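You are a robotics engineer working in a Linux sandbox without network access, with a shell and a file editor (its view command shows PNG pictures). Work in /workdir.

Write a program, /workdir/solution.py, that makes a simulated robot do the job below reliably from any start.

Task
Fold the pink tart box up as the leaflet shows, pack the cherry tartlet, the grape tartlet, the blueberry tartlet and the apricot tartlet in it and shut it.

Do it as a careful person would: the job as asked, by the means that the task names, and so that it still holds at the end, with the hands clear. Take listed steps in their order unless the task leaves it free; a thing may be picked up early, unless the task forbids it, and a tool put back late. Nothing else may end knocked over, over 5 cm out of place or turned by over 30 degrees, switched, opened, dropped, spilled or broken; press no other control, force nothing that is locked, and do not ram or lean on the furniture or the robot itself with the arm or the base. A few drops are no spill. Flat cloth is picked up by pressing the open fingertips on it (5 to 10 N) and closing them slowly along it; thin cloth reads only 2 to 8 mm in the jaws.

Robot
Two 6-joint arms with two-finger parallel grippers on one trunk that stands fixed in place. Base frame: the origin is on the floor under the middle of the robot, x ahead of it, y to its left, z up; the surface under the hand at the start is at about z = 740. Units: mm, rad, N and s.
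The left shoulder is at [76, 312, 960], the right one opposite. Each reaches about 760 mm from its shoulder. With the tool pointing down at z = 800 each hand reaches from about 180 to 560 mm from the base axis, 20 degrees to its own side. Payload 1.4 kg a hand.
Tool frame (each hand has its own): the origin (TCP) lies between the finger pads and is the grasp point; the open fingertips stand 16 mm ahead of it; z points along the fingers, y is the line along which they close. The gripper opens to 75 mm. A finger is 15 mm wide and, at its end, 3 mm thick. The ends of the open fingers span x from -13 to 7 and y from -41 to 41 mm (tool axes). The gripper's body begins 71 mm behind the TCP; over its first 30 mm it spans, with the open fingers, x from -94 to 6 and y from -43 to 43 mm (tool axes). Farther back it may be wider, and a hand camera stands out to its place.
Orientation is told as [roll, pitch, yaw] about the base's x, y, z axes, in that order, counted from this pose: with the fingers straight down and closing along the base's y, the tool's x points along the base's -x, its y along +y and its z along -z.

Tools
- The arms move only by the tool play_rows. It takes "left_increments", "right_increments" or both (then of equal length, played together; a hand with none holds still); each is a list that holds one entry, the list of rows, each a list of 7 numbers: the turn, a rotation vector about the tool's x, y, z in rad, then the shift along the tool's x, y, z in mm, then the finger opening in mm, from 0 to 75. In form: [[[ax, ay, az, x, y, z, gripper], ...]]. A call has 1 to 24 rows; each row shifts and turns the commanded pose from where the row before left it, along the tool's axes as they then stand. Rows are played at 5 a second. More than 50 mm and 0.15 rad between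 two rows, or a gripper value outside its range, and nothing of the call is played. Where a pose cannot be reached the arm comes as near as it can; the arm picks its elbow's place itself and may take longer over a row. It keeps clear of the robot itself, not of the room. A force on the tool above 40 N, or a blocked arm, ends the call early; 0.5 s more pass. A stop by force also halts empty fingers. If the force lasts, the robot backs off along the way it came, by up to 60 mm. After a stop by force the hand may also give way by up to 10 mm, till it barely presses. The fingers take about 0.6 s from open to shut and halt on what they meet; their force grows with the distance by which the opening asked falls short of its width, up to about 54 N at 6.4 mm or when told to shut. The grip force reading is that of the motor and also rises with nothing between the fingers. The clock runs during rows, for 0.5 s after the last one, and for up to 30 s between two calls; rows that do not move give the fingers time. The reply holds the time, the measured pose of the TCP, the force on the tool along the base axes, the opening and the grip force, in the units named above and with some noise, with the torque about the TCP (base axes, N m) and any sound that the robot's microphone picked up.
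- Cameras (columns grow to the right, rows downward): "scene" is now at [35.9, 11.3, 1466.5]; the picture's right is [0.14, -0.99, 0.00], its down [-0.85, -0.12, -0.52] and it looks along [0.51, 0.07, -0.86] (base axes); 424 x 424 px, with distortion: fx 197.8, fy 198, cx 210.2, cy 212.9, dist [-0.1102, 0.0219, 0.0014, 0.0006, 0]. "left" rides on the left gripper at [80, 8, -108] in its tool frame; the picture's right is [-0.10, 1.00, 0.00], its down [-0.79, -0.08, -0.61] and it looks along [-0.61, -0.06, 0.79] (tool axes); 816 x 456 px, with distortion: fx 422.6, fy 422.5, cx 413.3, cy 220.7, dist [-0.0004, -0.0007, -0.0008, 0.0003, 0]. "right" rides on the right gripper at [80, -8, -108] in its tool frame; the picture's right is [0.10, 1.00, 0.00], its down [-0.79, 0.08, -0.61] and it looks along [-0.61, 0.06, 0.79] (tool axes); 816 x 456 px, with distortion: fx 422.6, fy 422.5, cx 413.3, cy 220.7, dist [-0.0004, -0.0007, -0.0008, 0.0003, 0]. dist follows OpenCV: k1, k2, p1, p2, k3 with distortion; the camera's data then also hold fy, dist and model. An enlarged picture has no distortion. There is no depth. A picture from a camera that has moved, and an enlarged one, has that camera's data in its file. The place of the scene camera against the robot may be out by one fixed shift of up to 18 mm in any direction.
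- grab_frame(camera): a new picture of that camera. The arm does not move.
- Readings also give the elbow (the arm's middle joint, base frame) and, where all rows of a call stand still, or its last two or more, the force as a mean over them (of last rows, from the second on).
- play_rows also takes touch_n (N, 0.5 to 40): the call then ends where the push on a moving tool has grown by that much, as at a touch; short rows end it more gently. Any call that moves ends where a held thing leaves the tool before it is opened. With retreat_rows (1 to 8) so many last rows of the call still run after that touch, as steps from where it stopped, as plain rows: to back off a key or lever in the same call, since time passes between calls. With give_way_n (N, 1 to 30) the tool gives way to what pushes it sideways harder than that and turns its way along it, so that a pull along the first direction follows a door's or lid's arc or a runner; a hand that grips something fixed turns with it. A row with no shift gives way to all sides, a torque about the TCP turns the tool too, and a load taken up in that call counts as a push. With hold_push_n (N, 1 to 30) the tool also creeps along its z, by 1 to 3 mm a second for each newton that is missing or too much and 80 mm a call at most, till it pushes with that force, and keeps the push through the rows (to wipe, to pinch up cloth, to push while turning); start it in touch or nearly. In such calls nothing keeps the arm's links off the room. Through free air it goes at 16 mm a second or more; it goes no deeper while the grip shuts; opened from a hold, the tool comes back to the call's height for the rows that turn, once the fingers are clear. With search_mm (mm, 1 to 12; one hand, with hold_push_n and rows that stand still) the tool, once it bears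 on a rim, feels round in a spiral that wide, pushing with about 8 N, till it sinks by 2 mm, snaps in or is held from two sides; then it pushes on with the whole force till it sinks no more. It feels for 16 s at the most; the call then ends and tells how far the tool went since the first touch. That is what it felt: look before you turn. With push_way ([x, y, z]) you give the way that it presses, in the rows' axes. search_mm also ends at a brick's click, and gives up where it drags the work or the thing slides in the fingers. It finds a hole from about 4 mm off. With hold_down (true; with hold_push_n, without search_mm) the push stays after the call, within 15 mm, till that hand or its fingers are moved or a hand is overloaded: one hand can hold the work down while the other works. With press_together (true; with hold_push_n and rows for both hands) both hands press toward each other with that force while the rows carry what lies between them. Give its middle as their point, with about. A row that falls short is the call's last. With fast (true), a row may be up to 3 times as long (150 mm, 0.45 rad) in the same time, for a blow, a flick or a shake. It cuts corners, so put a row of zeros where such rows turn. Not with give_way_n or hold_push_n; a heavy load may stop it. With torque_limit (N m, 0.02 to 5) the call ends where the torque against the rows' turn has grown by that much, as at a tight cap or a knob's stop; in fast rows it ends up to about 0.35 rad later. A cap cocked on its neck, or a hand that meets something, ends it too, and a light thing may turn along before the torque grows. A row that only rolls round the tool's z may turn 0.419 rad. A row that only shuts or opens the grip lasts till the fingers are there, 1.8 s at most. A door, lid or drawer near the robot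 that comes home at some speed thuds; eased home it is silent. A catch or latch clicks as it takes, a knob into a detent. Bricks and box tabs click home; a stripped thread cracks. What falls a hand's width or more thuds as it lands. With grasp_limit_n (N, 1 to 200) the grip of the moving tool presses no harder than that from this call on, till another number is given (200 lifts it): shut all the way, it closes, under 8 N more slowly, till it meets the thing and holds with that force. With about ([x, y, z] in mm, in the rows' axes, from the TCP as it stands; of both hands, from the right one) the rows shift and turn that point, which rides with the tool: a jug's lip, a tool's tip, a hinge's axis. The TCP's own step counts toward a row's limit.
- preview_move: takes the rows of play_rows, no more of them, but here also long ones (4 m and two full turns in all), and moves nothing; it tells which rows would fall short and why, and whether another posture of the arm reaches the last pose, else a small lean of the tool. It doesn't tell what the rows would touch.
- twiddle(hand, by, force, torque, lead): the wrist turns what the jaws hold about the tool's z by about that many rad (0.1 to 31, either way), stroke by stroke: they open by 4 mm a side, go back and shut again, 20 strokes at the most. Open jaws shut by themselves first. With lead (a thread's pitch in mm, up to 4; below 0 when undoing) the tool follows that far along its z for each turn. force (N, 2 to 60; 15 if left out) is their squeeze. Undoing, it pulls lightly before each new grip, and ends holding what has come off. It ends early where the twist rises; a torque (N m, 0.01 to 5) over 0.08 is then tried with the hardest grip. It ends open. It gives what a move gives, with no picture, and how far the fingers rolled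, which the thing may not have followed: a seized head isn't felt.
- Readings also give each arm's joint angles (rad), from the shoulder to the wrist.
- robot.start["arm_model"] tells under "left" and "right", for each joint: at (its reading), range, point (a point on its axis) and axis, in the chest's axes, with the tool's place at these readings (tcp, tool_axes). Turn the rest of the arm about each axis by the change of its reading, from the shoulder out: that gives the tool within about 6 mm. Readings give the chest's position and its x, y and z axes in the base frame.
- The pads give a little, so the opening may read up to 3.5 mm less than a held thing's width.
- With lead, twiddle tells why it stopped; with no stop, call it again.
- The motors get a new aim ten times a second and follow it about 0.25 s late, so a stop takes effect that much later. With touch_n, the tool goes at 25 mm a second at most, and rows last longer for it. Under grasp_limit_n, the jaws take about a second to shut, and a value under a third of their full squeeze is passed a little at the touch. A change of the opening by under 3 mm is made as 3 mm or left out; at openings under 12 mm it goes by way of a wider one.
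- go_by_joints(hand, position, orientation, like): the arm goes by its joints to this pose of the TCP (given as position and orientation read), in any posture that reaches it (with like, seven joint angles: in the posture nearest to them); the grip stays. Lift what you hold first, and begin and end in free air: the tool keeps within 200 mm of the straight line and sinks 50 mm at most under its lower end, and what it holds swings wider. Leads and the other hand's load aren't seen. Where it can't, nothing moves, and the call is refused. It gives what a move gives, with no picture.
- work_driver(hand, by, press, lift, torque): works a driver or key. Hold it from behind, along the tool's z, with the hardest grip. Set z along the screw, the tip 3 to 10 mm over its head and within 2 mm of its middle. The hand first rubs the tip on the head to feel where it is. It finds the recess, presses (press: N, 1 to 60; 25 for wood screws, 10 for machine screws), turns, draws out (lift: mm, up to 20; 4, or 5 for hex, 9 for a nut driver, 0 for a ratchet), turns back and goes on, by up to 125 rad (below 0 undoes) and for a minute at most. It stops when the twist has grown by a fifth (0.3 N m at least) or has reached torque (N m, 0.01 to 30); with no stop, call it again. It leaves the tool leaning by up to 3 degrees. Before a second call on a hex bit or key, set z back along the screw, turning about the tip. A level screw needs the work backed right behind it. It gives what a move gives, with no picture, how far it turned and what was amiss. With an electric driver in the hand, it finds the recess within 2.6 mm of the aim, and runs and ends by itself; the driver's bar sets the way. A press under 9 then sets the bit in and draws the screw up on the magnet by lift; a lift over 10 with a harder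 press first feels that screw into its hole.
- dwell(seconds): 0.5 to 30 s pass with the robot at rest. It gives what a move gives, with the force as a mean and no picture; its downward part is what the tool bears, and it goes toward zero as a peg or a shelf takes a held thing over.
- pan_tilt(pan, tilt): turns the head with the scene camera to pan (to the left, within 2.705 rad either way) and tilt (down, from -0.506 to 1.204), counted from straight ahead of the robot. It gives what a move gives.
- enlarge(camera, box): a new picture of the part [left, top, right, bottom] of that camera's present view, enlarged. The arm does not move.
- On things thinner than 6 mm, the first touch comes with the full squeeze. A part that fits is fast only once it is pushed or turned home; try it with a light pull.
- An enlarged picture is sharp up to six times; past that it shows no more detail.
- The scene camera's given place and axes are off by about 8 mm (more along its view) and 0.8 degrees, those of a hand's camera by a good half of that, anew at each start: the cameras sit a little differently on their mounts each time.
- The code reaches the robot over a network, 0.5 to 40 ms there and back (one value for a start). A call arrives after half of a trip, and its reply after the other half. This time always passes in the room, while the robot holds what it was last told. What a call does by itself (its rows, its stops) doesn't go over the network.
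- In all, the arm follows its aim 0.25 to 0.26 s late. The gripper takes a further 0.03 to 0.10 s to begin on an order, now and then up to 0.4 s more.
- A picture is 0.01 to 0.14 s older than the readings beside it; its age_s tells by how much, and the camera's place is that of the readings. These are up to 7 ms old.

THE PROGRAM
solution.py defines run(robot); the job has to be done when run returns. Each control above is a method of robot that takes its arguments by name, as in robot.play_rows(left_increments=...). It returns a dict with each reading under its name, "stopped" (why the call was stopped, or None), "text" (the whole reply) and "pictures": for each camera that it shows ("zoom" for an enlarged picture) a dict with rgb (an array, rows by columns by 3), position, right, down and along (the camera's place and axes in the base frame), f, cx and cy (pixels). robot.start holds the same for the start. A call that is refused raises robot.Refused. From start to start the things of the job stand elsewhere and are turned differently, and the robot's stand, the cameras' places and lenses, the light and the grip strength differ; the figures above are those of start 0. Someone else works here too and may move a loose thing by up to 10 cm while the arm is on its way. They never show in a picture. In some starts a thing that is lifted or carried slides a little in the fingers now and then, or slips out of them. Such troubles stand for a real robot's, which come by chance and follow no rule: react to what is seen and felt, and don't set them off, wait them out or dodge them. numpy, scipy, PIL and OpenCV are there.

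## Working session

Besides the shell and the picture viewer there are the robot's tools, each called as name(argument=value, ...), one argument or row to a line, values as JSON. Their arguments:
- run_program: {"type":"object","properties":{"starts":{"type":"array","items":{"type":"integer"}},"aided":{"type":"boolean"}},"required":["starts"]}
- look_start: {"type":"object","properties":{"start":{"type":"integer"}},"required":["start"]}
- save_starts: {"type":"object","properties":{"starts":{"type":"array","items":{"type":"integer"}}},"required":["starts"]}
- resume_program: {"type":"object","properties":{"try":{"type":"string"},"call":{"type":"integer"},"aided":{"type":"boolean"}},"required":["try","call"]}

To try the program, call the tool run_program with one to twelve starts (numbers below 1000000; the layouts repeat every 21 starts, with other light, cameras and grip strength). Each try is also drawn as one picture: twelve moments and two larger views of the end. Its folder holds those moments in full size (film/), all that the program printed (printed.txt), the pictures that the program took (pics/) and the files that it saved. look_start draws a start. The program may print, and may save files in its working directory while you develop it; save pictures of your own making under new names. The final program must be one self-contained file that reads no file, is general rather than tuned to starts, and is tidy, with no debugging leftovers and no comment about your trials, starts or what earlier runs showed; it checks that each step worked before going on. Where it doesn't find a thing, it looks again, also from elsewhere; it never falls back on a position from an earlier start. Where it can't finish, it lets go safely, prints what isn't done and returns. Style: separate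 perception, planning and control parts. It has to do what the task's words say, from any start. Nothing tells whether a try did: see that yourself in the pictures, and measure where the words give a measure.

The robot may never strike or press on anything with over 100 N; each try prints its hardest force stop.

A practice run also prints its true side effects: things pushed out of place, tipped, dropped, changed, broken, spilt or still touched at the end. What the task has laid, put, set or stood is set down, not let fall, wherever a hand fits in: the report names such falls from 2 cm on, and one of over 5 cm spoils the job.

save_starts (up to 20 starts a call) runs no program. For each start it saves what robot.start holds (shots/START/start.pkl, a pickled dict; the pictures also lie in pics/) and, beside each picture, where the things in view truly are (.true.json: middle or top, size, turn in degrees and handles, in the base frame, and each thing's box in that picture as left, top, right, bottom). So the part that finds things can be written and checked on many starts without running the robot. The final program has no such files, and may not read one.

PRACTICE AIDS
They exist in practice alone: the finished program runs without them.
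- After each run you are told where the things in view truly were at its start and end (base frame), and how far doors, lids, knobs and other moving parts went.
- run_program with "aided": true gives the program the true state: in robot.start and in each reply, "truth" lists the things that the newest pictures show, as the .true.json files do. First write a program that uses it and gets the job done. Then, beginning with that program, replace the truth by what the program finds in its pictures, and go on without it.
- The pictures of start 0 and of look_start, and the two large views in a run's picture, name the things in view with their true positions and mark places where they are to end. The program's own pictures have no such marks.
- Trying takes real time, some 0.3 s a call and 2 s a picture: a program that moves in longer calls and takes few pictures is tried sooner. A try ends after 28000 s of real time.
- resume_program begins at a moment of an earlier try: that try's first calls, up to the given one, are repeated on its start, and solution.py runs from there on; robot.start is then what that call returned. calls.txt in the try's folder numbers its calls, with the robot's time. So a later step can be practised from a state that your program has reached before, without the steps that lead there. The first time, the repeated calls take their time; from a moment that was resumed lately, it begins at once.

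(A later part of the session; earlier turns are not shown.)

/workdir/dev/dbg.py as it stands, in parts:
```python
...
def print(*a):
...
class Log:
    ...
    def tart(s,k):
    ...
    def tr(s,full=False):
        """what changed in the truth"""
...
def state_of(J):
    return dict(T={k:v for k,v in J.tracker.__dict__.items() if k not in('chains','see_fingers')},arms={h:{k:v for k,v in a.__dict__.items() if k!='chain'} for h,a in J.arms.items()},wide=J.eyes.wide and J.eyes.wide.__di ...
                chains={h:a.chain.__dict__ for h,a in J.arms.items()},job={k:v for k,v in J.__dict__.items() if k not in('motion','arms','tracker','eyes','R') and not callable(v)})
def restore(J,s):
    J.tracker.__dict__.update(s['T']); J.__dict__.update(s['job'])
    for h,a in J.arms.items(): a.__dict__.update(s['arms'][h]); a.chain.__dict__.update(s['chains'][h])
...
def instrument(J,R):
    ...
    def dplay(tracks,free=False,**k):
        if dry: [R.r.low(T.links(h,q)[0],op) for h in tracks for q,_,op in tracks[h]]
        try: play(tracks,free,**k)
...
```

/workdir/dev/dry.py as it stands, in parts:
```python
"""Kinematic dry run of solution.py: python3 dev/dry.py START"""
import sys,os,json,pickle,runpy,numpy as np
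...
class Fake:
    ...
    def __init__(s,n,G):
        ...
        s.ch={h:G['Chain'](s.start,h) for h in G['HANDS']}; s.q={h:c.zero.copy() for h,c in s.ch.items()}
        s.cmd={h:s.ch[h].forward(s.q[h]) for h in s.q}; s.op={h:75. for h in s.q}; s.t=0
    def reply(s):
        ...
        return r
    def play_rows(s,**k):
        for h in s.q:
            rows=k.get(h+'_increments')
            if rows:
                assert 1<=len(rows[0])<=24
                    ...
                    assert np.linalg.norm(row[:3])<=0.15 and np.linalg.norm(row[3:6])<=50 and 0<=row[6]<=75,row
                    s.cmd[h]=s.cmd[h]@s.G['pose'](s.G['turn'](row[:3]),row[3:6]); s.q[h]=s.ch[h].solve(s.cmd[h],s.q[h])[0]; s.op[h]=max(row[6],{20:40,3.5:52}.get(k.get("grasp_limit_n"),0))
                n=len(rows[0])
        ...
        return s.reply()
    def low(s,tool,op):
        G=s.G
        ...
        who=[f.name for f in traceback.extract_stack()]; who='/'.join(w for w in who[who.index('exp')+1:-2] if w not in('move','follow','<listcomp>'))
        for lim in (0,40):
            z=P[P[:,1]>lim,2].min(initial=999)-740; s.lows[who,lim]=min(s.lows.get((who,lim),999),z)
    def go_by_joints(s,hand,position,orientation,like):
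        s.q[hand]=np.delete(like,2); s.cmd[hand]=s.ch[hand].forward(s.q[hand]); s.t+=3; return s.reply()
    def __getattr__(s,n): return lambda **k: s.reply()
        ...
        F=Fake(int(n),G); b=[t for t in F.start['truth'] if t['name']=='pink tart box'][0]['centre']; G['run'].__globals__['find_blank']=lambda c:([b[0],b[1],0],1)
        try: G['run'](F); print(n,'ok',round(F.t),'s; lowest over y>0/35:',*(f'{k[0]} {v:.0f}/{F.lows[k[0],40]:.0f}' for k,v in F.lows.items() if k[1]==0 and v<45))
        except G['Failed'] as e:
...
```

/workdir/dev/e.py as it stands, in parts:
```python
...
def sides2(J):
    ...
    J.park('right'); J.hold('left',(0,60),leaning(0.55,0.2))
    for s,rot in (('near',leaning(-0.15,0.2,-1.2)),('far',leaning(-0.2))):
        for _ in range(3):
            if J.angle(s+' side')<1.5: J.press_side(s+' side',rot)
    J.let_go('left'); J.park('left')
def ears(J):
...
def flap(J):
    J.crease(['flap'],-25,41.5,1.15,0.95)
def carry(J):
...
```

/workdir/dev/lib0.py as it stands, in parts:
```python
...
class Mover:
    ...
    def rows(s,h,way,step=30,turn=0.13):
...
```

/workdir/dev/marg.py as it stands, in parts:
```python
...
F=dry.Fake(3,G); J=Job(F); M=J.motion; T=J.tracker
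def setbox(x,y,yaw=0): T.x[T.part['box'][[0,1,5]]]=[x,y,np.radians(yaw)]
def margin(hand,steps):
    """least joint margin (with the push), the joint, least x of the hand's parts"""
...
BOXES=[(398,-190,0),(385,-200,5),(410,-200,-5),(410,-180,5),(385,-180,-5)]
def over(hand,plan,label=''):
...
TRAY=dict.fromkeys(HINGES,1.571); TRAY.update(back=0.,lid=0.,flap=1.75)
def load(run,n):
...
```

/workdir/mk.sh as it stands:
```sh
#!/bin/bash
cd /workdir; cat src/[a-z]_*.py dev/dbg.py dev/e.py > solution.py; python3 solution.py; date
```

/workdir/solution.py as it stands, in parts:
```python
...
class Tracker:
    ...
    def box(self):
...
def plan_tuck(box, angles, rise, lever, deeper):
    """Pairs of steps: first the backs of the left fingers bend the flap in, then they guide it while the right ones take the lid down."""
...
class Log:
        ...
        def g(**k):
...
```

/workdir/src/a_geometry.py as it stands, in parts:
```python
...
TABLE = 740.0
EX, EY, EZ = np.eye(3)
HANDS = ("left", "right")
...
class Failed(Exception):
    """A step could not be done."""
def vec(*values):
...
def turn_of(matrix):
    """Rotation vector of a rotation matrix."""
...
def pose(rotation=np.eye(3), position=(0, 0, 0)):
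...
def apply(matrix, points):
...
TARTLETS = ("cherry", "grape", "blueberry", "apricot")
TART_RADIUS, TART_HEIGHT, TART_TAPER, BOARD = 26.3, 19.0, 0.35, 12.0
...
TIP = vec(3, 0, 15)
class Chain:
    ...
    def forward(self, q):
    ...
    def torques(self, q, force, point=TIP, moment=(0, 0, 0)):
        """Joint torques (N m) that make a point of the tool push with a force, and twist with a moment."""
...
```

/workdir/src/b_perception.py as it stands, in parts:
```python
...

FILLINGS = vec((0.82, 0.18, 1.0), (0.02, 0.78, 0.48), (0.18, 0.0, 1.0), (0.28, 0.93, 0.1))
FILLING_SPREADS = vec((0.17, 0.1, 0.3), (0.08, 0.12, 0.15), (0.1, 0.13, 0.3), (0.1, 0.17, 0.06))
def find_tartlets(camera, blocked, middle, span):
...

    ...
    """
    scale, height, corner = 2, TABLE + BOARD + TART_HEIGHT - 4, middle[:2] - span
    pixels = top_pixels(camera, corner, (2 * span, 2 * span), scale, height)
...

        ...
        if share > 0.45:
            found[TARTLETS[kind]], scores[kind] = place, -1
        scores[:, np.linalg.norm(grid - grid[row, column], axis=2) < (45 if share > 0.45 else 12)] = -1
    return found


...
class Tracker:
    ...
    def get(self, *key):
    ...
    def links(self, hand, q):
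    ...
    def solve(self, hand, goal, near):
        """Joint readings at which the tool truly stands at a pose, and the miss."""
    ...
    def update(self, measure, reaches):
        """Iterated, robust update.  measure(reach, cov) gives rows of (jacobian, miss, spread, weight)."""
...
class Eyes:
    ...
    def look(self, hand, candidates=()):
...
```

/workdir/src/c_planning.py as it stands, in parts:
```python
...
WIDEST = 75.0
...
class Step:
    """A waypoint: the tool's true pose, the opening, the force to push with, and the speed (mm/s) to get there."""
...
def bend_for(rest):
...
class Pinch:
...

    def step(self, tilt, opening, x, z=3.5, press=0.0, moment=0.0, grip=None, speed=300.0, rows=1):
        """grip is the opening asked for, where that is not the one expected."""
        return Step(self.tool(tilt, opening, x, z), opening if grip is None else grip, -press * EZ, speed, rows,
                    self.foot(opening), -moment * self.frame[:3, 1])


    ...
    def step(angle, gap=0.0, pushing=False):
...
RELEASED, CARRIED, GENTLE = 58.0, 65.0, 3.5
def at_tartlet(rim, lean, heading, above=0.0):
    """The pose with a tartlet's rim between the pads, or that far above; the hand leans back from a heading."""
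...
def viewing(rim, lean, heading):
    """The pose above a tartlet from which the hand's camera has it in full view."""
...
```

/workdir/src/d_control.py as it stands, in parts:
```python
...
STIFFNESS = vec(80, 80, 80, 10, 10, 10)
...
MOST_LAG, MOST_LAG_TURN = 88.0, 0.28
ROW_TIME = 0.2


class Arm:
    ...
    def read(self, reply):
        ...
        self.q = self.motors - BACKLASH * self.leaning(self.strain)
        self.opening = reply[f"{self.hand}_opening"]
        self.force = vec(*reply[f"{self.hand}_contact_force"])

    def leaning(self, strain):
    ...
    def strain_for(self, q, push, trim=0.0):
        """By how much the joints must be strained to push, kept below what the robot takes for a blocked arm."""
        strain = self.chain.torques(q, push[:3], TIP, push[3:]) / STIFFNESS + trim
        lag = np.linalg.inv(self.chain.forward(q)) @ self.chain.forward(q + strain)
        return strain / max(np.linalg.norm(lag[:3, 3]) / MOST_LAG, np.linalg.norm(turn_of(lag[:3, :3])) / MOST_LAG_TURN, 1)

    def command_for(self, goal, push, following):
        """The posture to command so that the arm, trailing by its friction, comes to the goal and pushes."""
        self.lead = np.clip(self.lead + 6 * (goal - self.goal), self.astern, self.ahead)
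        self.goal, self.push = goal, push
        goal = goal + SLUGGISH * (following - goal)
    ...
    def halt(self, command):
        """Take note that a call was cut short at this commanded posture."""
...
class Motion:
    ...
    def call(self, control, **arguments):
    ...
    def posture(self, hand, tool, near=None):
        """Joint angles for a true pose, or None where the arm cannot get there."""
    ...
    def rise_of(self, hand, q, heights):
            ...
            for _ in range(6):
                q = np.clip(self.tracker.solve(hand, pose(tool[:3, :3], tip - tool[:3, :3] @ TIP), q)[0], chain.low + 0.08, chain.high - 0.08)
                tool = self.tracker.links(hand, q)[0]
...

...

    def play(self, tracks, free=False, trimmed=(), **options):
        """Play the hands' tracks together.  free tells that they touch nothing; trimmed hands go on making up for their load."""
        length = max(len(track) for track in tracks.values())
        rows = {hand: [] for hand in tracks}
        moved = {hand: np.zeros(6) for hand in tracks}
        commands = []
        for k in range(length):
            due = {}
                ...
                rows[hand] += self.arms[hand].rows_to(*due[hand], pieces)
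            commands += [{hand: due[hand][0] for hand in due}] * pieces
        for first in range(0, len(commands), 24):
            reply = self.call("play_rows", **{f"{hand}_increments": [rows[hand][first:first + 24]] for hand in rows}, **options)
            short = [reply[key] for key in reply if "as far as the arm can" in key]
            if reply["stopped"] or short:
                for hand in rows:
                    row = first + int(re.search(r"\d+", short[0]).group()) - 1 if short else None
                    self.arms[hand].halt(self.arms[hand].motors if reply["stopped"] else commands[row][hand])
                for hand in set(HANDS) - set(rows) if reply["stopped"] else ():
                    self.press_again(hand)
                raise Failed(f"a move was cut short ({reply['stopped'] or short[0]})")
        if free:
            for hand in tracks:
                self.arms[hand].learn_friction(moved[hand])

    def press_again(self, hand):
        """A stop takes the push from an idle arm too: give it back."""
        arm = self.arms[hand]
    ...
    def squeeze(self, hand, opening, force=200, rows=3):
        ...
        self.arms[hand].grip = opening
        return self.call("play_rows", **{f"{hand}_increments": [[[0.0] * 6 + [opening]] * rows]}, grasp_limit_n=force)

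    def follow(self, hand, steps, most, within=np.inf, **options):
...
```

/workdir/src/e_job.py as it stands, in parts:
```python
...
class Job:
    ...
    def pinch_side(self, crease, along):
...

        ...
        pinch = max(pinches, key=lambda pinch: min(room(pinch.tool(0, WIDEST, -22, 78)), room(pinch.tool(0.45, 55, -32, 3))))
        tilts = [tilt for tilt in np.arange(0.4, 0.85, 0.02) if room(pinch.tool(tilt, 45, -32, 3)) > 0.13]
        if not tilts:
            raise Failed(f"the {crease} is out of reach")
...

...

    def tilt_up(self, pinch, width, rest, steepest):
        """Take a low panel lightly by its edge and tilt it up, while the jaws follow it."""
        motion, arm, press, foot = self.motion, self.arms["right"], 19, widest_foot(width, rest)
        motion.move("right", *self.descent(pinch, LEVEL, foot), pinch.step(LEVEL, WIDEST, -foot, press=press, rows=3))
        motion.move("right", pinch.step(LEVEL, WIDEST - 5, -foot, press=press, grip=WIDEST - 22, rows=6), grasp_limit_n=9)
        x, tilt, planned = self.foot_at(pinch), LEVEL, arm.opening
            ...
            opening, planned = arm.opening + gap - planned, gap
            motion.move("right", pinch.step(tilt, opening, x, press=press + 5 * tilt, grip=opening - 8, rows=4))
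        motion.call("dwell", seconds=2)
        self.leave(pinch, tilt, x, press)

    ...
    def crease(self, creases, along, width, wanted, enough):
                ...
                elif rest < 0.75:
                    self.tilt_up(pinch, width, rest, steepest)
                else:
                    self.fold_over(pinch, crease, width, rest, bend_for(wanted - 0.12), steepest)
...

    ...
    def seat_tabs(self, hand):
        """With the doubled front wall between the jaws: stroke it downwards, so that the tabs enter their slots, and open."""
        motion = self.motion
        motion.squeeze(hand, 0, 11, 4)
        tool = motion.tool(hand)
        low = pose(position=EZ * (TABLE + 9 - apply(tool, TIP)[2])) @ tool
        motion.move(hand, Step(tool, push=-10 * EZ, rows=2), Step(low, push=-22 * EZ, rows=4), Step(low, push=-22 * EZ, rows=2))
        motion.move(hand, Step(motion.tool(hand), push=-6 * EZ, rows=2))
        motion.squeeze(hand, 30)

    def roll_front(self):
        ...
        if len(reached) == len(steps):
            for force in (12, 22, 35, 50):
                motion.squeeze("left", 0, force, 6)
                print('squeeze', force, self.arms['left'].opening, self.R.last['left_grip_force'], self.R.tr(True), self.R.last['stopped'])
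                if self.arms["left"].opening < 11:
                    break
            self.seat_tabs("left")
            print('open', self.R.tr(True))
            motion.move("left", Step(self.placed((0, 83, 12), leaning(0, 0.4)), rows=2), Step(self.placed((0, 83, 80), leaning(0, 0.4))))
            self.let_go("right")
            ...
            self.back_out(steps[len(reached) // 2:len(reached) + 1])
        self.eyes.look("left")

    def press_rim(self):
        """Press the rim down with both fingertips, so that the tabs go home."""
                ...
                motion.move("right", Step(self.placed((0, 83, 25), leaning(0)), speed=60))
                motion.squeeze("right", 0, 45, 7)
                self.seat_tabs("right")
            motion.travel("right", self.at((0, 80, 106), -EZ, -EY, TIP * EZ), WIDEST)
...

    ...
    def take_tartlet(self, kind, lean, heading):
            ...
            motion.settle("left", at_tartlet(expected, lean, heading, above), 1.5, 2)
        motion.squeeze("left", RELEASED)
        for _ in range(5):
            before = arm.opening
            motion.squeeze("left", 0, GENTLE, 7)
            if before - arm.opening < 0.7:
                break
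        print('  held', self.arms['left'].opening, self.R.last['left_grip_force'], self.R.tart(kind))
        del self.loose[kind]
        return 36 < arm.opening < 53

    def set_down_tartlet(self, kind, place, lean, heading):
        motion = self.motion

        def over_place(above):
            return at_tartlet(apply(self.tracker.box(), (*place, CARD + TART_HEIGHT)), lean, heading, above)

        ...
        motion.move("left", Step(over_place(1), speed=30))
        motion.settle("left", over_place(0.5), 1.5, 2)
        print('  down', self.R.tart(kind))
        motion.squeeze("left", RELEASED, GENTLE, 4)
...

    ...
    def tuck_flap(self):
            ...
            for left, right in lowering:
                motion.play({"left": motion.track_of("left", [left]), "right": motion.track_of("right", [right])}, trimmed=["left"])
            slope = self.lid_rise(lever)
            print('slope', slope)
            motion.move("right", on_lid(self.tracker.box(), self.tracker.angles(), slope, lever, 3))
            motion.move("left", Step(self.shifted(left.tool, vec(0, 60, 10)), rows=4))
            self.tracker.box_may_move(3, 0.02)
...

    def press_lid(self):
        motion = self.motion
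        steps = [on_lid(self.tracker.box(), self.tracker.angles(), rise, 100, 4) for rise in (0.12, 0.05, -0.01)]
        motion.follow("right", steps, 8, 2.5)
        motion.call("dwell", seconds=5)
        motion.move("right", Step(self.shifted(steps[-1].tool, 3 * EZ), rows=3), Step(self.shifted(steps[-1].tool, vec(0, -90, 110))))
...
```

```bash
cd /workdir && cp -r src bak/src_066 && python3 - <<'E'
import re
def sub(path,a,b,n=1):
    s=open(path).read(); assert s.count(a)>=1,(path,a); assert n==0 or s.count(a)==n,(path,a,s.count(a)); open(path,'w').write(s.replace(a,b))
D='src/d_control.py'; E='src/e_job.py'; C='src/c_planning.py'; B='src/b_perception.py'
sub(D,'''        self.opening = reply[f"{self.hand}_opening"]
''','''        self.opening, self.grip_force = reply[f"{self.hand}_opening"], reply[f"{self.hand}_grip_force"]
''')
sub(D,'''        """By how much the joints must be strained to push, kept below what the robot takes for a blocked arm."""
        strain = self.chain.torques(q, push[:3], TIP, push[3:]) / STIFFNESS + trim
        lag = np.linalg.inv(self.chain.forward(q)) @ self.chain.forward(q + strain)
        return strain / max(np.linalg.norm(lag[:3, 3]) / MOST_LAG, np.linalg.norm(turn_of(lag[:3, :3])) / MOST_LAG_TURN, 1)
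''','''        """By how much the joints must be strained to push, kept below what the robot takes for a blocked arm."""
        return (self.chain.torques(q, push[:3], TIP, push[3:]) / STIFFNESS + trim) / max(self.effort(q, push, trim), 1)

    def effort(self, q, push, trim=0.0):
        """How far the tool would lag behind its command in a push, as a share of the most that it may."""
        strain = self.chain.torques(q, push[:3], TIP, push[3:]) / STIFFNESS + trim
        lag = np.linalg.inv(self.chain.forward(q)) @ self.chain.forward(q + strain)
        return max(np.linalg.norm(lag[:3, 3]) / MOST_LAG, np.linalg.norm(turn_of(lag[:3, :3])) / MOST_LAG_TURN)
''')
sub(D,'''        commands = []
''','''        commands, places = [], []
''')
sub(D,'''            commands += [{hand: due[hand][0] for hand in due}] * pieces
        for first in range(0, len(commands), 24):
            reply = self.call("play_rows", **{f"{hand}_increments": [rows[hand][first:first + 24]] for hand in rows}, **options)
            short = [reply[key] for key in reply if "as far as the arm can" in key]
            if reply["stopped"] or short:
                for hand in rows:
                    row = first + int(re.search(r"\\d+", short[0]).group()) - 1 if short else None
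                    self.arms[hand].halt(self.arms[hand].motors if reply["stopped"] else commands[row][hand])
                for hand in set(HANDS) - set(rows) if reply["stopped"] else ():
                    self.press_again(hand)
                raise Failed(f"a move was cut short ({reply['stopped'] or short[0]})")
''','''            commands += [{hand: due[hand][0] for hand in due}] * pieces
            places += [k] * pieces
        for first in range(0, len(commands), 24):
            reply = self.call("play_rows", **{f"{hand}_increments": [rows[hand][first:first + 24]] for hand in rows}, **options)
            why = reply["stopped"] or next((reply[key] for key in reply if "as far as the arm can" in key), None)
            if why:
                number = re.search(r"row (\\d+)", why)
                row = min(first + (int(number.group(1)) if number else 24), len(commands)) - 1
                for hand in rows:
                    self.arms[hand].halt(self.arms[hand].motors if reply["stopped"] else commands[row][hand])
                for hand in set(HANDS) - set(rows) if reply["stopped"] else ():
                    self.press_again(hand)
                if "left the tool" not in why or not again:
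                    raise Failed(f"a move was cut short ({why})")
                rest = {hand: track[min(places[row], len(track) - 1):] for hand, track in tracks.items()}
                return self.play(rest, again=again - 1, **options)
''')
sub(D,'''    def play(self, tracks, free=False, trimmed=(), **options):
        """Play the hands' tracks together.  free tells that they touch nothing; trimmed hands go on making up for their load."""
''','''    def play(self, tracks, free=False, trimmed=(), again=3, **options):
        """Play the hands' tracks together.  free tells that they touch nothing; trimmed hands go on making up for their load.

        The robot stops when card slides out from between the jaws: then the rest is played, that many times.
        """
''')
sub(D,'''        return self.call("play_rows", **{f"{hand}_increments": [[[0.0] * 6 + [opening]] * rows]}, grasp_limit_n=force)
''','''        if self.call("play_rows", **{f"{hand}_increments": [[[0.0] * 6 + [opening]] * rows]}, grasp_limit_n=force)["stopped"]:
            for either in HANDS:
                self.press_again(either)
''')
sub(C,'''    def step(self, tilt, opening, x, z=3.5, press=0.0, moment=0.0, grip=None, speed=300.0, rows=1):
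        """grip is the opening asked for, where that is not the one expected."""
        return Step(self.tool(tilt, opening, x, z), opening if grip is None else grip, -press * EZ, speed, rows,
''','''    def step(self, tilt, opening, x, z=3.5, press=0.0, moment=0.0, grip=None, speed=300.0, rows=1, inwards=0.0):
        """grip is the opening asked for, where that is not the one expected."""
        return Step(self.tool(tilt, opening, x, z), opening if grip is None else grip, -press * EZ - inwards * self.frame[:3, 0], speed, rows,
''')
sub(E,'''        tilts = [tilt for tilt in np.arange(0.4, 0.85, 0.02) if room(pinch.tool(tilt, 45, -32, 3)) > 0.13]
''','''        steps = {tilt: pinch.step(tilt, 45, -32, press=21) for tilt in np.arange(0.4, 0.85, 0.02)}
        tilts = [tilt for tilt, step in steps.items() if room(step.tool) > 0.13
                 and (tilt < 0.47 or self.arms["right"].effort(self.motion.posture("right", step.tool), step.push) < 1.12)]
''')
sub(E,'''    def tilt_up(self, pinch, width, rest, steepest):
        """Take a low panel lightly by its edge and tilt it up, while the jaws follow it."""
''','''    def tilt_up(self, pinch, width, rest, bend, steepest):
        """Take a low panel lightly by its edge and tilt it up, while the jaws follow it, but not beyond a bend."""
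''')
sub(E,'''grip=WIDEST - 22, rows=6), grasp_limit_n=9)''','''grip=WIDEST - 22, rows=6), grasp_limit_n=8.5)''')
sub(E,'''            motion.move("right", pinch.step(tilt, opening, x, press=press + 5 * tilt, grip=opening - 8, rows=4))
''','''            least = width * np.cos(min(bend, 2.3) - tilt) - x * np.cos(tilt)
            motion.move("right", pinch.step(tilt, max(opening, least), x, press=press + 5 * tilt, grip=max(opening - 8, least), rows=4, inwards=2))
''')
sub(E,'''                    self.tilt_up(pinch, width, rest, steepest)
''','''                    self.tilt_up(pinch, width, rest, bend_for(wanted - 0.12), steepest)
''')
sub(E,'''        """With the doubled front wall between the jaws: stroke it downwards, so that the tabs enter their slots, and open."""
        motion = self.motion
        motion.squeeze(hand, 0, 11, 4)
        tool = motion.tool(hand)
        low = pose(position=EZ * (TABLE + 9 - apply(tool, TIP)[2])) @ tool
        motion.move(hand, Step(tool, push=-10 * EZ, rows=2), Step(low, push=-22 * EZ, rows=4), Step(low, push=-22 * EZ, rows=2))
        motion.move(hand, Step(motion.tool(hand), push=-6 * EZ, rows=2))
        motion.squeeze(hand, 30)
''','''        """Squeeze the doubled front wall flat and stroke it downwards, till the tabs click into their slots."""
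        motion, arm = self.motion, self.arms[hand]

        def at_height(height):
            return pose(position=EZ * (TABLE + height - apply(motion.tool(hand), TIP)[2])) @ motion.tool(hand)

        for attempt in range(3):
            if attempt:
                motion.squeeze(hand, 16)
                motion.follow(hand, [Step(at_height(21), speed=30)], 6, 3)
            for force in (12, 22, 35, 50):
                motion.squeeze(hand, 0, force, 6)
                print('squeeze', force, arm.opening, arm.grip_force, self.R.tr(True))
                if arm.opening < 11:
                    break
            motion.squeeze(hand, 0, 5, 4)
            if arm.grip_force > 17:
                motion.squeeze(hand, 13)
                motion.squeeze(hand, 0, 12, 6)
            motion.move(hand, Step(motion.tool(hand), push=-10 * EZ, rows=2), *[Step(at_height(9), push=-22 * EZ, rows=3)] * 2)
            motion.move(hand, Step(motion.tool(hand), push=-6 * EZ, rows=2))
            if motion.clicks:
                break
        motion.squeeze(hand, 30)
''')
sub(E,'''            for force in (12, 22, 35, 50):
                motion.squeeze("left", 0, force, 6)
                print('squeeze', force, self.arms['left'].opening, self.R.last['left_grip_force'], self.R.tr(True), self.R.last['stopped'])
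                if self.arms["left"].opening < 11:
                    break
            self.seat_tabs("left")
            print('open', self.R.tr(True))
''','''            self.seat_tabs("left")
''')
sub(E,'''                motion.squeeze("right", 0, 45, 7)
''','')
sub(E,'''        motion.squeeze("left", RELEASED)
        for _ in range(5):
            before = arm.opening
            motion.squeeze("left", 0, GENTLE, 7)
            if before - arm.opening < 0.7:
                break
        print('  held', self.arms['left'].opening, self.R.last['left_grip_force'], self.R.tart(kind))
        del self.loose[kind]
        return 36 < arm.opening < 53
''','''        motion.squeeze("left", RELEASED)
        for above in (0, 2.5, 5):
            if above:
                motion.move("left", Step(at_tartlet(expected, lean, heading, above), rows=2))
            for _ in range(5):
                before = arm.opening
                motion.squeeze("left", 0, GENTLE, 7)
                if before - arm.opening < 0.7:
                    break
            print('  held', arm.opening, arm.grip_force, self.R.tart(kind))
            if arm.opening < 47.5:
                break
        del self.loose[kind]
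        return 36 < arm.opening < 50
''')
sub(E,'''        self.eyes.look("left")
        print('  over', self.R.tart(kind))
''','''        if self.arms["left"].opening < 36:
            raise Failed("it slipped out of the fingers")
        self.eyes.look("left")
        print('  over', self.R.tart(kind))
''')
sub(E,'''        motion.settle("left", over_place(0.5), 1.5, 2)
''','''        motion.settle("left", over_place(-1), 2, 2)
''')
sub(B,'''            found[TARTLETS[kind]], scores[kind] = place, -1
''','''            found[TARTLETS[kind]], scores[kind] = place + EZ * OUTLINE_DEPTH, -1
''')
sub(B,'''TABLE + BOARD + TART_HEIGHT - 4, middle''','''TABLE + BOARD + TART_HEIGHT - OUTLINE_DEPTH, middle''')
sub(B,'''FILLINGS = ''','''OUTLINE_DEPTH = 4.0
FILLINGS = ''')
sub(E,'''                motion.play({"left": motion.track_of("left", [left]), "right": motion.track_of("right", [right])}, trimmed=["left"])
            slope = self.lid_rise(lever)
''','''                motion.play({"left": motion.track_of("left", [left]), "right": motion.track_of("right", [right])}, trimmed=["left"])
                slope = self.lid_rise(lever)
                if slope < 0.225:
                    break
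''')
sub(E,'''for rise in (0.12, 0.05, -0.01)]
        motion.follow("right", steps, 8, 2.5)
''','''for rise in (0.12, 0.05, -0.02, -0.06)]
        motion.follow("right", steps, 8, 2.5)
''')
P='dev/e.py'
sub(P,"('far',leaning(-0.2))","('far',leaning(-0.2,0.15))")
sub(P,"""            if J.angle(s+' side')<1.5: J.press_side(s+' side',rot)
""","""            if J.angle(s+' side')<0.9: J.crease([s+' side'],0,48.8,1.63,1.1)
            if J.angle(s+' side')<1.5: J.press_side(s+' side',rot)
        if J.angle(s+' side')<1.45: raise Failed('side')
""")
sub(P,"J.crease(['flap'],-25,41.5,1.15,0.95)","J.crease(['flap'],-25,41.5,1.12,0.92)")
sub('dev/dbg.py',"wide=J.eyes.wide and","clicks=J.motion.clicks,wide=J.eyes.wide and")
sub('dev/dbg.py',"J.__dict__.update(s['job'])","J.__dict__.update(s['job']); J.motion.clicks=s.get('clicks',0)")
sub('dev/dry.py',"{20:40,3.5:52}","{20:40,3.5:45}")
sub('dev/dbg.py',"if dry: [R.r.low(T.links(h,q)[0],op) for h in tracks for q,_,op in tracks[h]]","if dry: [R.r.low(T.links(h,q)[0],op,min(M.arms[h].chain.margin(q),q[2]-0.3)) for h in tracks for q,_,op in tracks[h]]")
sub('dev/dry.py',"def low(s,tool,op):","def low(s,tool,op,mg):")
sub('dev/dry.py',"        for lim in (0,40):","        s.__dict__.setdefault('mg',{}); s.mg[who]=min(s.mg.get(who,9),mg)\n        for lim in (0,40):")
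sub('dev/dry.py',"if k[1]==0 and v<45))","if k[1]==0 and v<45),'\\n margins',*(f'{k} {v:.2f}' for k,v in F.mg.items() if v<0.15))")
E
./mk.sh; python3 dev/dry.py 5 1; cat > tmp/m.py <<'E'
exec(open('dev/marg.py').read())
setbox(397,-188)
for c,al in (('near side',0),('far side',0),('near wing',-230),('far wing',-230),('flap',-25)): print(c,J.pinch_side(c,al))
E
python3 tmp/m.py
```

```text
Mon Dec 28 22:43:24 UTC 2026
5 FAILED the left arm cannot reach [380. -36. 809.] [49, 2058, 2118, 2112, 1919, 1233] STAGES[k](J); J.stage=k+1; mark(J,STAGES[k].__name__)
1 FAILED the left arm cannot reach [380. -36. 809.] [49, 2058, 2118, 2112, 1919, 1233] STAGES[k](J); J.stage=k+1; mark(J,STAGES[k].__name__)
near side (1, np.float64(0.6800000000000003))
far side (-1, np.float64(0.4600000000000001))
near wing (-1, np.float64(0.6600000000000003))
far wing (1, np.float64(0.4600000000000001))
flap (-1, np.float64(0.8400000000000004))
```

```bash
cd /workdir && sed -n 1915,1921p solution.py; tail -12 tmp/dry/out.txt | cut -c1-200; cat > tmp/m.py <<'E'
exec(open('dev/marg.py').read())
BOXES[:]=[(380,-125,0),(368,-135,6),(392,-137,-6),(392,-113,6),(368,-113,-6),(380,-105,0)]
A=dict(TRAY,flap=1.1)
for dp in (0,3,6):
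    over('left',lambda:[p[0] for q in plan_tuck(T.box(),A,0.43,100,dp) for p in q],f'tuck {dp}')
setbox(380,-125)
for q in plan_tuck(T.box(),A,0.43,100,0):
    for l,r in q:
        print(apply(np.linalg.inv(T.box())@l.tool,TIP),M.posture('left',l.tool))
print(M.arms['left'].chain.low,M.arms['left'].chain.high)
E
python3 tmp/m.py
```

```text
            self.eyes.look("left")
            bending, lowering = plan_tuck(self.tracker.box(), self.tracker.angles(), rise, lever, deeper)
            motion.follow_both(bending, 8, 3.5)
            for left, right in lowering:
                motion.play({"left": motion.track_of("left", [left]), "right": motion.track_of("right", [right])}, trimmed=["left"])
                slope = self.lid_rise(lever)
                if slope < 0.225:
#644 lower_lid r[4 9 113] e[4 2 12] F[-0 0 -0] g0/0 | 
#645 lower_lid r[-5 8 80] e[-5 -1 -12] F[-0 0 -0] g0/0 | 
== CP 646 t=820 lower | (460,-191,2)y0 
#647 tuck_flap r[9 7 111] e[9 4 17] F[-0 0 -0] g0/0 | 
#648 tuck_flap r[-8 -1 80] e[-8 -4 -15] F[-0 0 -0] g0/0 | 
#649 tuck_flap r[9 6 110] e[9 2 15] F[-0 0 -0] g0/0 | 
#650 tuck_flap r[-9 1 80] e[-9 -2 -14] F[-0 0 -0] g0/0 | 
#651 tuck_flap r[9 6 110] e[9 2 15] F[-0 0 -0] g0/0 | 
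#652 tuck_flap l[-27 123 72][33 123 74] e[3 -2 9] F[0 1 0] g60/0 | 
#654 follow_both l[-27 92 59][33 93 60] e[3 -2 -5] F[0 1 0] g60/0 r[-12 1 78] e[-12 -2 -16] F[-0 0 -0] g0/0 | 
FAILED the left arm cannot reach [380. -36. 809.] ['exp:2118', 'tuck:2112', 'tuck_flap:1919', 'track_of:1233']
END 654 828.899999999998 (460,-191,2)y0 
tuck 0 0.97j4x327 1.06j4x298 0.91j4x344 1.02j4x322 0.90j4x320 0.95j4x327
tuck 3 0.97j4x327 1.07j2x298 0.91j4x343 1.02j4x322 0.91j4x320 0.95j4x327
tuck 6 0.97j4x327 1.07j2x298 0.91j4x342 1.02j4x322 0.91j4x319 0.95j4x327
[ -0.   105.3   77.15] [ 0.63  0.52  1.87  0.27  1.01 -0.8 ]
[ -0.   101.34  71.01] [ 0.64  0.54  1.86  0.25  1.01 -0.79]
[-0.   96.37 65.65] [ 0.65  0.56  1.86  0.23  1.02 -0.78]
[-0.   90.54 61.25] [ 0.66  0.58  1.85  0.22  1.02 -0.77]
[-0.   84.03 57.94] [ 0.68  0.6   1.83  0.21  1.03 -0.75]
[-0.   77.04 56.02] [ 0.69  0.62  1.81  0.2   1.04 -0.74]
[-0.   77.87 56.02] [ 0.69  0.62  1.81  0.2   1.04 -0.74]
[-0.   79.37 56.02] [ 0.69  0.62  1.82  0.2   1.03 -0.74]
[-0.   80.87 56.02] [ 0.68  0.61  1.82  0.2   1.03 -0.75]
[-0.   82.87 56.02] [ 0.68  0.61  1.83  0.2   1.03 -0.75]
[-2.58 -1.54  0.03 -1.54  0.03 -2.06] [3.02 2.06 3.05 1.54 3.11 2.06]
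```

```bash
cd /workdir && cat > tmp/t.py <<'E'
import sys,os,runpy,numpy as np
sys.path.insert(0,'/workdir/dev'); import dry
os.chdir('/workdir/tmp/dry'); G=runpy.run_path('/workdir/solution.py'); g=G['run'].__globals__
F=dry.Fake(1,G); g['find_blank']=lambda c:([460,-191,0],1)
try: G['run'](F)
except G['Failed'] as e:
    tb=e.__traceback__
    while tb.tb_next: tb=tb.tb_next
    L=tb.tb_frame.f_locals; M=L['self']; print(M.arms['left'].goal,M.arms['left'].q,L['share'],L['count'],L['track'][-1:],L['tool'],L['step'].tool)
E
python3 tmp/t.py
```

```text
[ 0.66  2.14 -1.36  1.88  1.04 -0.77] [ 0.66  2.14 -1.36  1.88  1.04 -0.77] 0.5 2 [] [[ -0.     1.     0.01 383.11]
 [  0.76   0.01  -0.65 -22.07]
 [ -0.65   0.01  -0.76 813.01]
 [  0.     0.     0.     1.  ]] [[ -0.     1.     0.   380.  ]
 [  0.75   0.    -0.66 -36.49]
 [ -0.66  -0.    -0.75 809.27]
 [  0.     0.     0.     1.  ]]
```

```bash
cd /workdir && python3 - <<'E'
s=open('dev/dry.py').read()
s=s.replace("s.q[h]=s.ch[h].solve(s.cmd[h],s.q[h])[0];","s.qc[h]=s.ch[h].solve(s.cmd[h],s.qc[h])[0]; s.q[h]=np.clip(s.q[h],s.qc[h]-[0.005,0.019,0.008,0.012,0.0145,0.012],s.qc[h]+[0.005,0.025,0.018,0.014,0.0145,0.012]);")
s=s.replace("s.op={h:75. for h in s.q};","s.op={h:75. for h in s.q}; s.qc=dict(s.q);")
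s=s.replace("s.q[hand]=np.delete(like,2);","s.qc[hand]=s.q[hand]=np.delete(like,2);")
open('dev/dry.py','w').write(s)
E
python3 dev/dry.py 5
```

```text
5 FAILED the left arm cannot reach [380. -36. 809.] [49, 2058, 2118, 2112, 1919, 1233] STAGES[k](J); J.stage=k+1; mark(J,STAGES[k].__name__)
```

```bash
cd /workdir && python3 tmp/t.py | head -1; grep -n -A14 "unclamp_box" tmp/dry/out.txt | cut -c1-150 | head -24
```

```text
[ 0.65  2.14 -1.37  1.88  1.02 -0.78] [ 0.65  2.14 -1.37  1.88  1.02 -0.78] 0.5 2 [] [[  0.     1.     0.01 383.28]
374:#540 unclamp_box l[-93 64 -2] e[-0 2 -4] F[0 0 0] g0/0 | 
375:#542 unclamp_box l[-4 165 106][-5 177 90] e[-4 1 -12] F[0 0 0] g20/0 | 
376-#543 lower_lid r[-0 -14 147] e[-0 -0 -0] F[0 -0 -1] g0/0 | 
377-#544 lower_lid r[-0 -7 138] e[-0 -0 -0] F[0 -0 -1] g0/0 | 
378-#545 lower_lid r[-0 -2 129] e[-0 -0 -0] F[0 -0 -1] g0/0 | 
379-#546 lower_lid r[-0 2 119] e[-0 -0 -0] F[0 -0 -1] g0/0 | 
380-#547 lower_lid r[-0 5 110] e[-0 -0 -0] F[0 -0 -1] g0/0 | 
381-#548 lower_lid r[-0 7 101] e[-0 -0 -0] F[0 -0 -1] g0/0 | 
382-#549 lower_lid r[-0 8 92] e[-0 -0 -0] F[0 -0 -1] g0/0 | 
383-== CP 550 t=729 lower | (460,-291,2)y0 
384-#551 tuck_flap r[-1 4 94] e[-1 0 -1] F[0 -0 -1] g0/0 | 
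385-#552 tuck_flap l[-25 122 77][35 122 78] e[5 -3 13] F[0 0 0] g60/0 | 
386-#554 follow_both l[-27 92 63][33 92 64] e[3 -3 -1] F[0 0 0] g60/0 r[-1 4 94] e[-1 0 -1] F[0 -0 -1] g0/0 | 
387-FAILED the left arm cannot reach [380. -36. 809.] ['exp:2118', 'tuck:2112', 'tuck_flap:1919', 'track_of:1233']
388-END 554 734.8999999999983 (460,-291,2)y0 
389-== CP 24 t=37 prep | (460,-191,2)y0 
--
762:#542 unclamp_box l[-93 64 -2] e[-0 2 -4] F[0 1 0] g0/0 | 
763:#544 unclamp_box l[-4 165 106][-5 177 90] e[-4 1 -12] F[0 1 0] g20/0 | 
764-#545 lower_lid r[-0 -14 147] e[-0 -0 -0] F[-0 0 -0] g0/0 | 
765-#546 lower_lid r[-0 -7 138] e[-0 -0 -0] F[-0 0 -0] g0/0 | 
766-#547 lower_lid r[-0 -2 129] e[-0 -0 -0] F[-0 0 -0] g0/0 | 
767-#548 lower_lid r[-0 2 119] e[-0 -0 -0] F[-0 0 -0] g0/0 | 
768-#549 lower_lid r[-0 5 110] e[-0 -0 -0] F[-0 0 -0] g0/0 | 
```

```bash
cd /workdir && python3 - <<'E'
s=open('dev/dry.py').read()
s=s.replace("s.qc[h]=s.ch[h].solve(s.cmd[h],s.qc[h])[0];","s.qc[h]=s.ch[h].solve(s.cmd[h],np.maximum(s.qc[h],[-9,-9,0.3,-9,-9,-9]))[0];")
open('dev/dry.py','w').write(s)
E
python3 dev/dry.py 5 1
```

```text
5 ok 748 s; lowest over y>0/35: sides/hold/travel 39/71 sides/hold 26/58 sides/let_go -58/-36 sides2/hold/travel 32/54 sides2/let_go 18/259 pre/raise_front 19/38 roll/roll_front 27/34 pack/pack/take_tartlet 16/16 pack/pack/dsd/set_down_tartlet 24/24 lower/lower_lid/clamp_box 25/25 lower/lower_lid/unclamp_box 13/13 
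 margins pack/pack/search_for/travel -0.06 pack/pack/dsd/set_down_tartlet 0.13 pack/pack/recover/get_clear -0.19 lower/lower_lid/travel 0.10
1 ok 754 s; lowest over y>0/35: sides/hold/travel 39/71 sides/hold 26/58 sides/let_go -58/-36 sides2/hold/travel 29/50 sides2/let_go 18/259 pre/raise_front 19/38 roll/roll_front 27/34 pack/pack/take_tartlet 16/16 pack/pack/dsd/set_down_tartlet 24/24 lower/lower_lid/clamp_box 25/25 lower/lower_lid/unclamp_box 13/13 
 margins pack/pack/search_for/travel -0.06 pack/pack/dsd/set_down_tartlet 0.13 pack/pack/recover/get_clear -0.19 lower/lower_lid/travel 0.10
```

```bash
cd /workdir && grep -E "tartlet:" tmp/dry/out.txt | head; cat > tmp/m.py <<'E'
exec(open('dev/marg.py').read())
setbox(380,-125)
for v in (*SURVEYS,viewing(apply(T.box(), (0, 0, 70)), 0.5, -0.9)): print(M.posture('left',v))
E
python3 tmp/m.py; grep -n "recover\|get_clear" -B3 tmp/dry/out.txt | cut -c1-170 | head
```

```text
cherry tartlet: it slipped out of the fingers
grape tartlet: it slipped out of the fingers
blueberry tartlet: it slipped out of the fingers
apricot tartlet: it slipped out of the fingers
[ 0.23 -0.03  1.81  1.4   1.56  0.23]
[0.4  0.56 1.29 1.29 1.57 0.1 ]
[-0.05  0.43  1.49  1.22  1.57 -0.05]
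[0.76 0.59 1.37 1.18 1.57 0.06]
[0.93 0.65 1.45 0.54 1.58 0.03]
332-  held 45 0.0 [558.0, 253.0, 762.0] inbox[ 98. 444.  22.] tilt0
333-#487 set_down_tartlet l[29 32 73] e[-0 0 -0] F[0 1 0] g0/0 | 
334-cherry tartlet: it slipped out of the fingers
335:#488 get_clear l[15 34 151][35 37 151] e[-0 0 -0] F[0 1 0] g20/0 | 
--
339-  held 45 0.0 [478.0, 283.0, 762.0] inbox[ 18. 474.  22.] tilt0
340-#498 set_down_tartlet l[-41 29 74] e[-0 0 -0] F[0 1 0] g0/0 | 
341-grape tartlet: it slipped out of the fingers
342:#499 get_clear l[-43 19 155][-39 39 153] e[-0 -0 -0] F[0 1 0] g20/0 | 
--
```

```bash
cd /workdir && python3 - <<'E'
s=open('dev/dry.py').read()
s=s.replace('{20:40,3.5:45}.get(k.get("grasp_limit_n"),0)','{20:40,3.5:45}.get(s.lim,0)').replace("    def play_rows(s,**k):\n","    lim=200\n    def play_rows(s,**k):\n        s.lim=k.get('grasp_limit_n',s.lim)\n")
open('dev/dry.py','w').write(s)
s=open('src/d_control.py').read()
s=s.replace("chain.low + 0.08, chain.high - 0.08)","chain.low + RESERVE, chain.high - 0.08)").replace("ROW_TIME = 0.2\n","ROW_TIME = 0.2\nRESERVE = vec(0.08, 0.08, 0.4, 0.08, 0.08, 0.08)\n")
open('src/d_control.py','w').write(s)
E
./mk.sh; python3 dev/dry.py 5
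```

```text
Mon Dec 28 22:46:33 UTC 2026
5 ok 738 s; lowest over y>0/35: sides/hold/travel 39/71 sides/hold 26/58 sides/let_go -58/-36 sides2/hold/travel 32/54 sides2/let_go 18/259 pre/raise_front 19/38 roll/roll_front 27/34 pack/pack/take_tartlet 16/16 pack/pack/dsd/set_down_tartlet 24/24 lower/lower_lid/clamp_box 25/25 lower/lower_lid/unclamp_box 13/13 
 margins pack/pack/search_for/travel 0.13 pack/pack/dsd/set_down_tartlet 0.13 lower/lower_lid/travel 0.10
```

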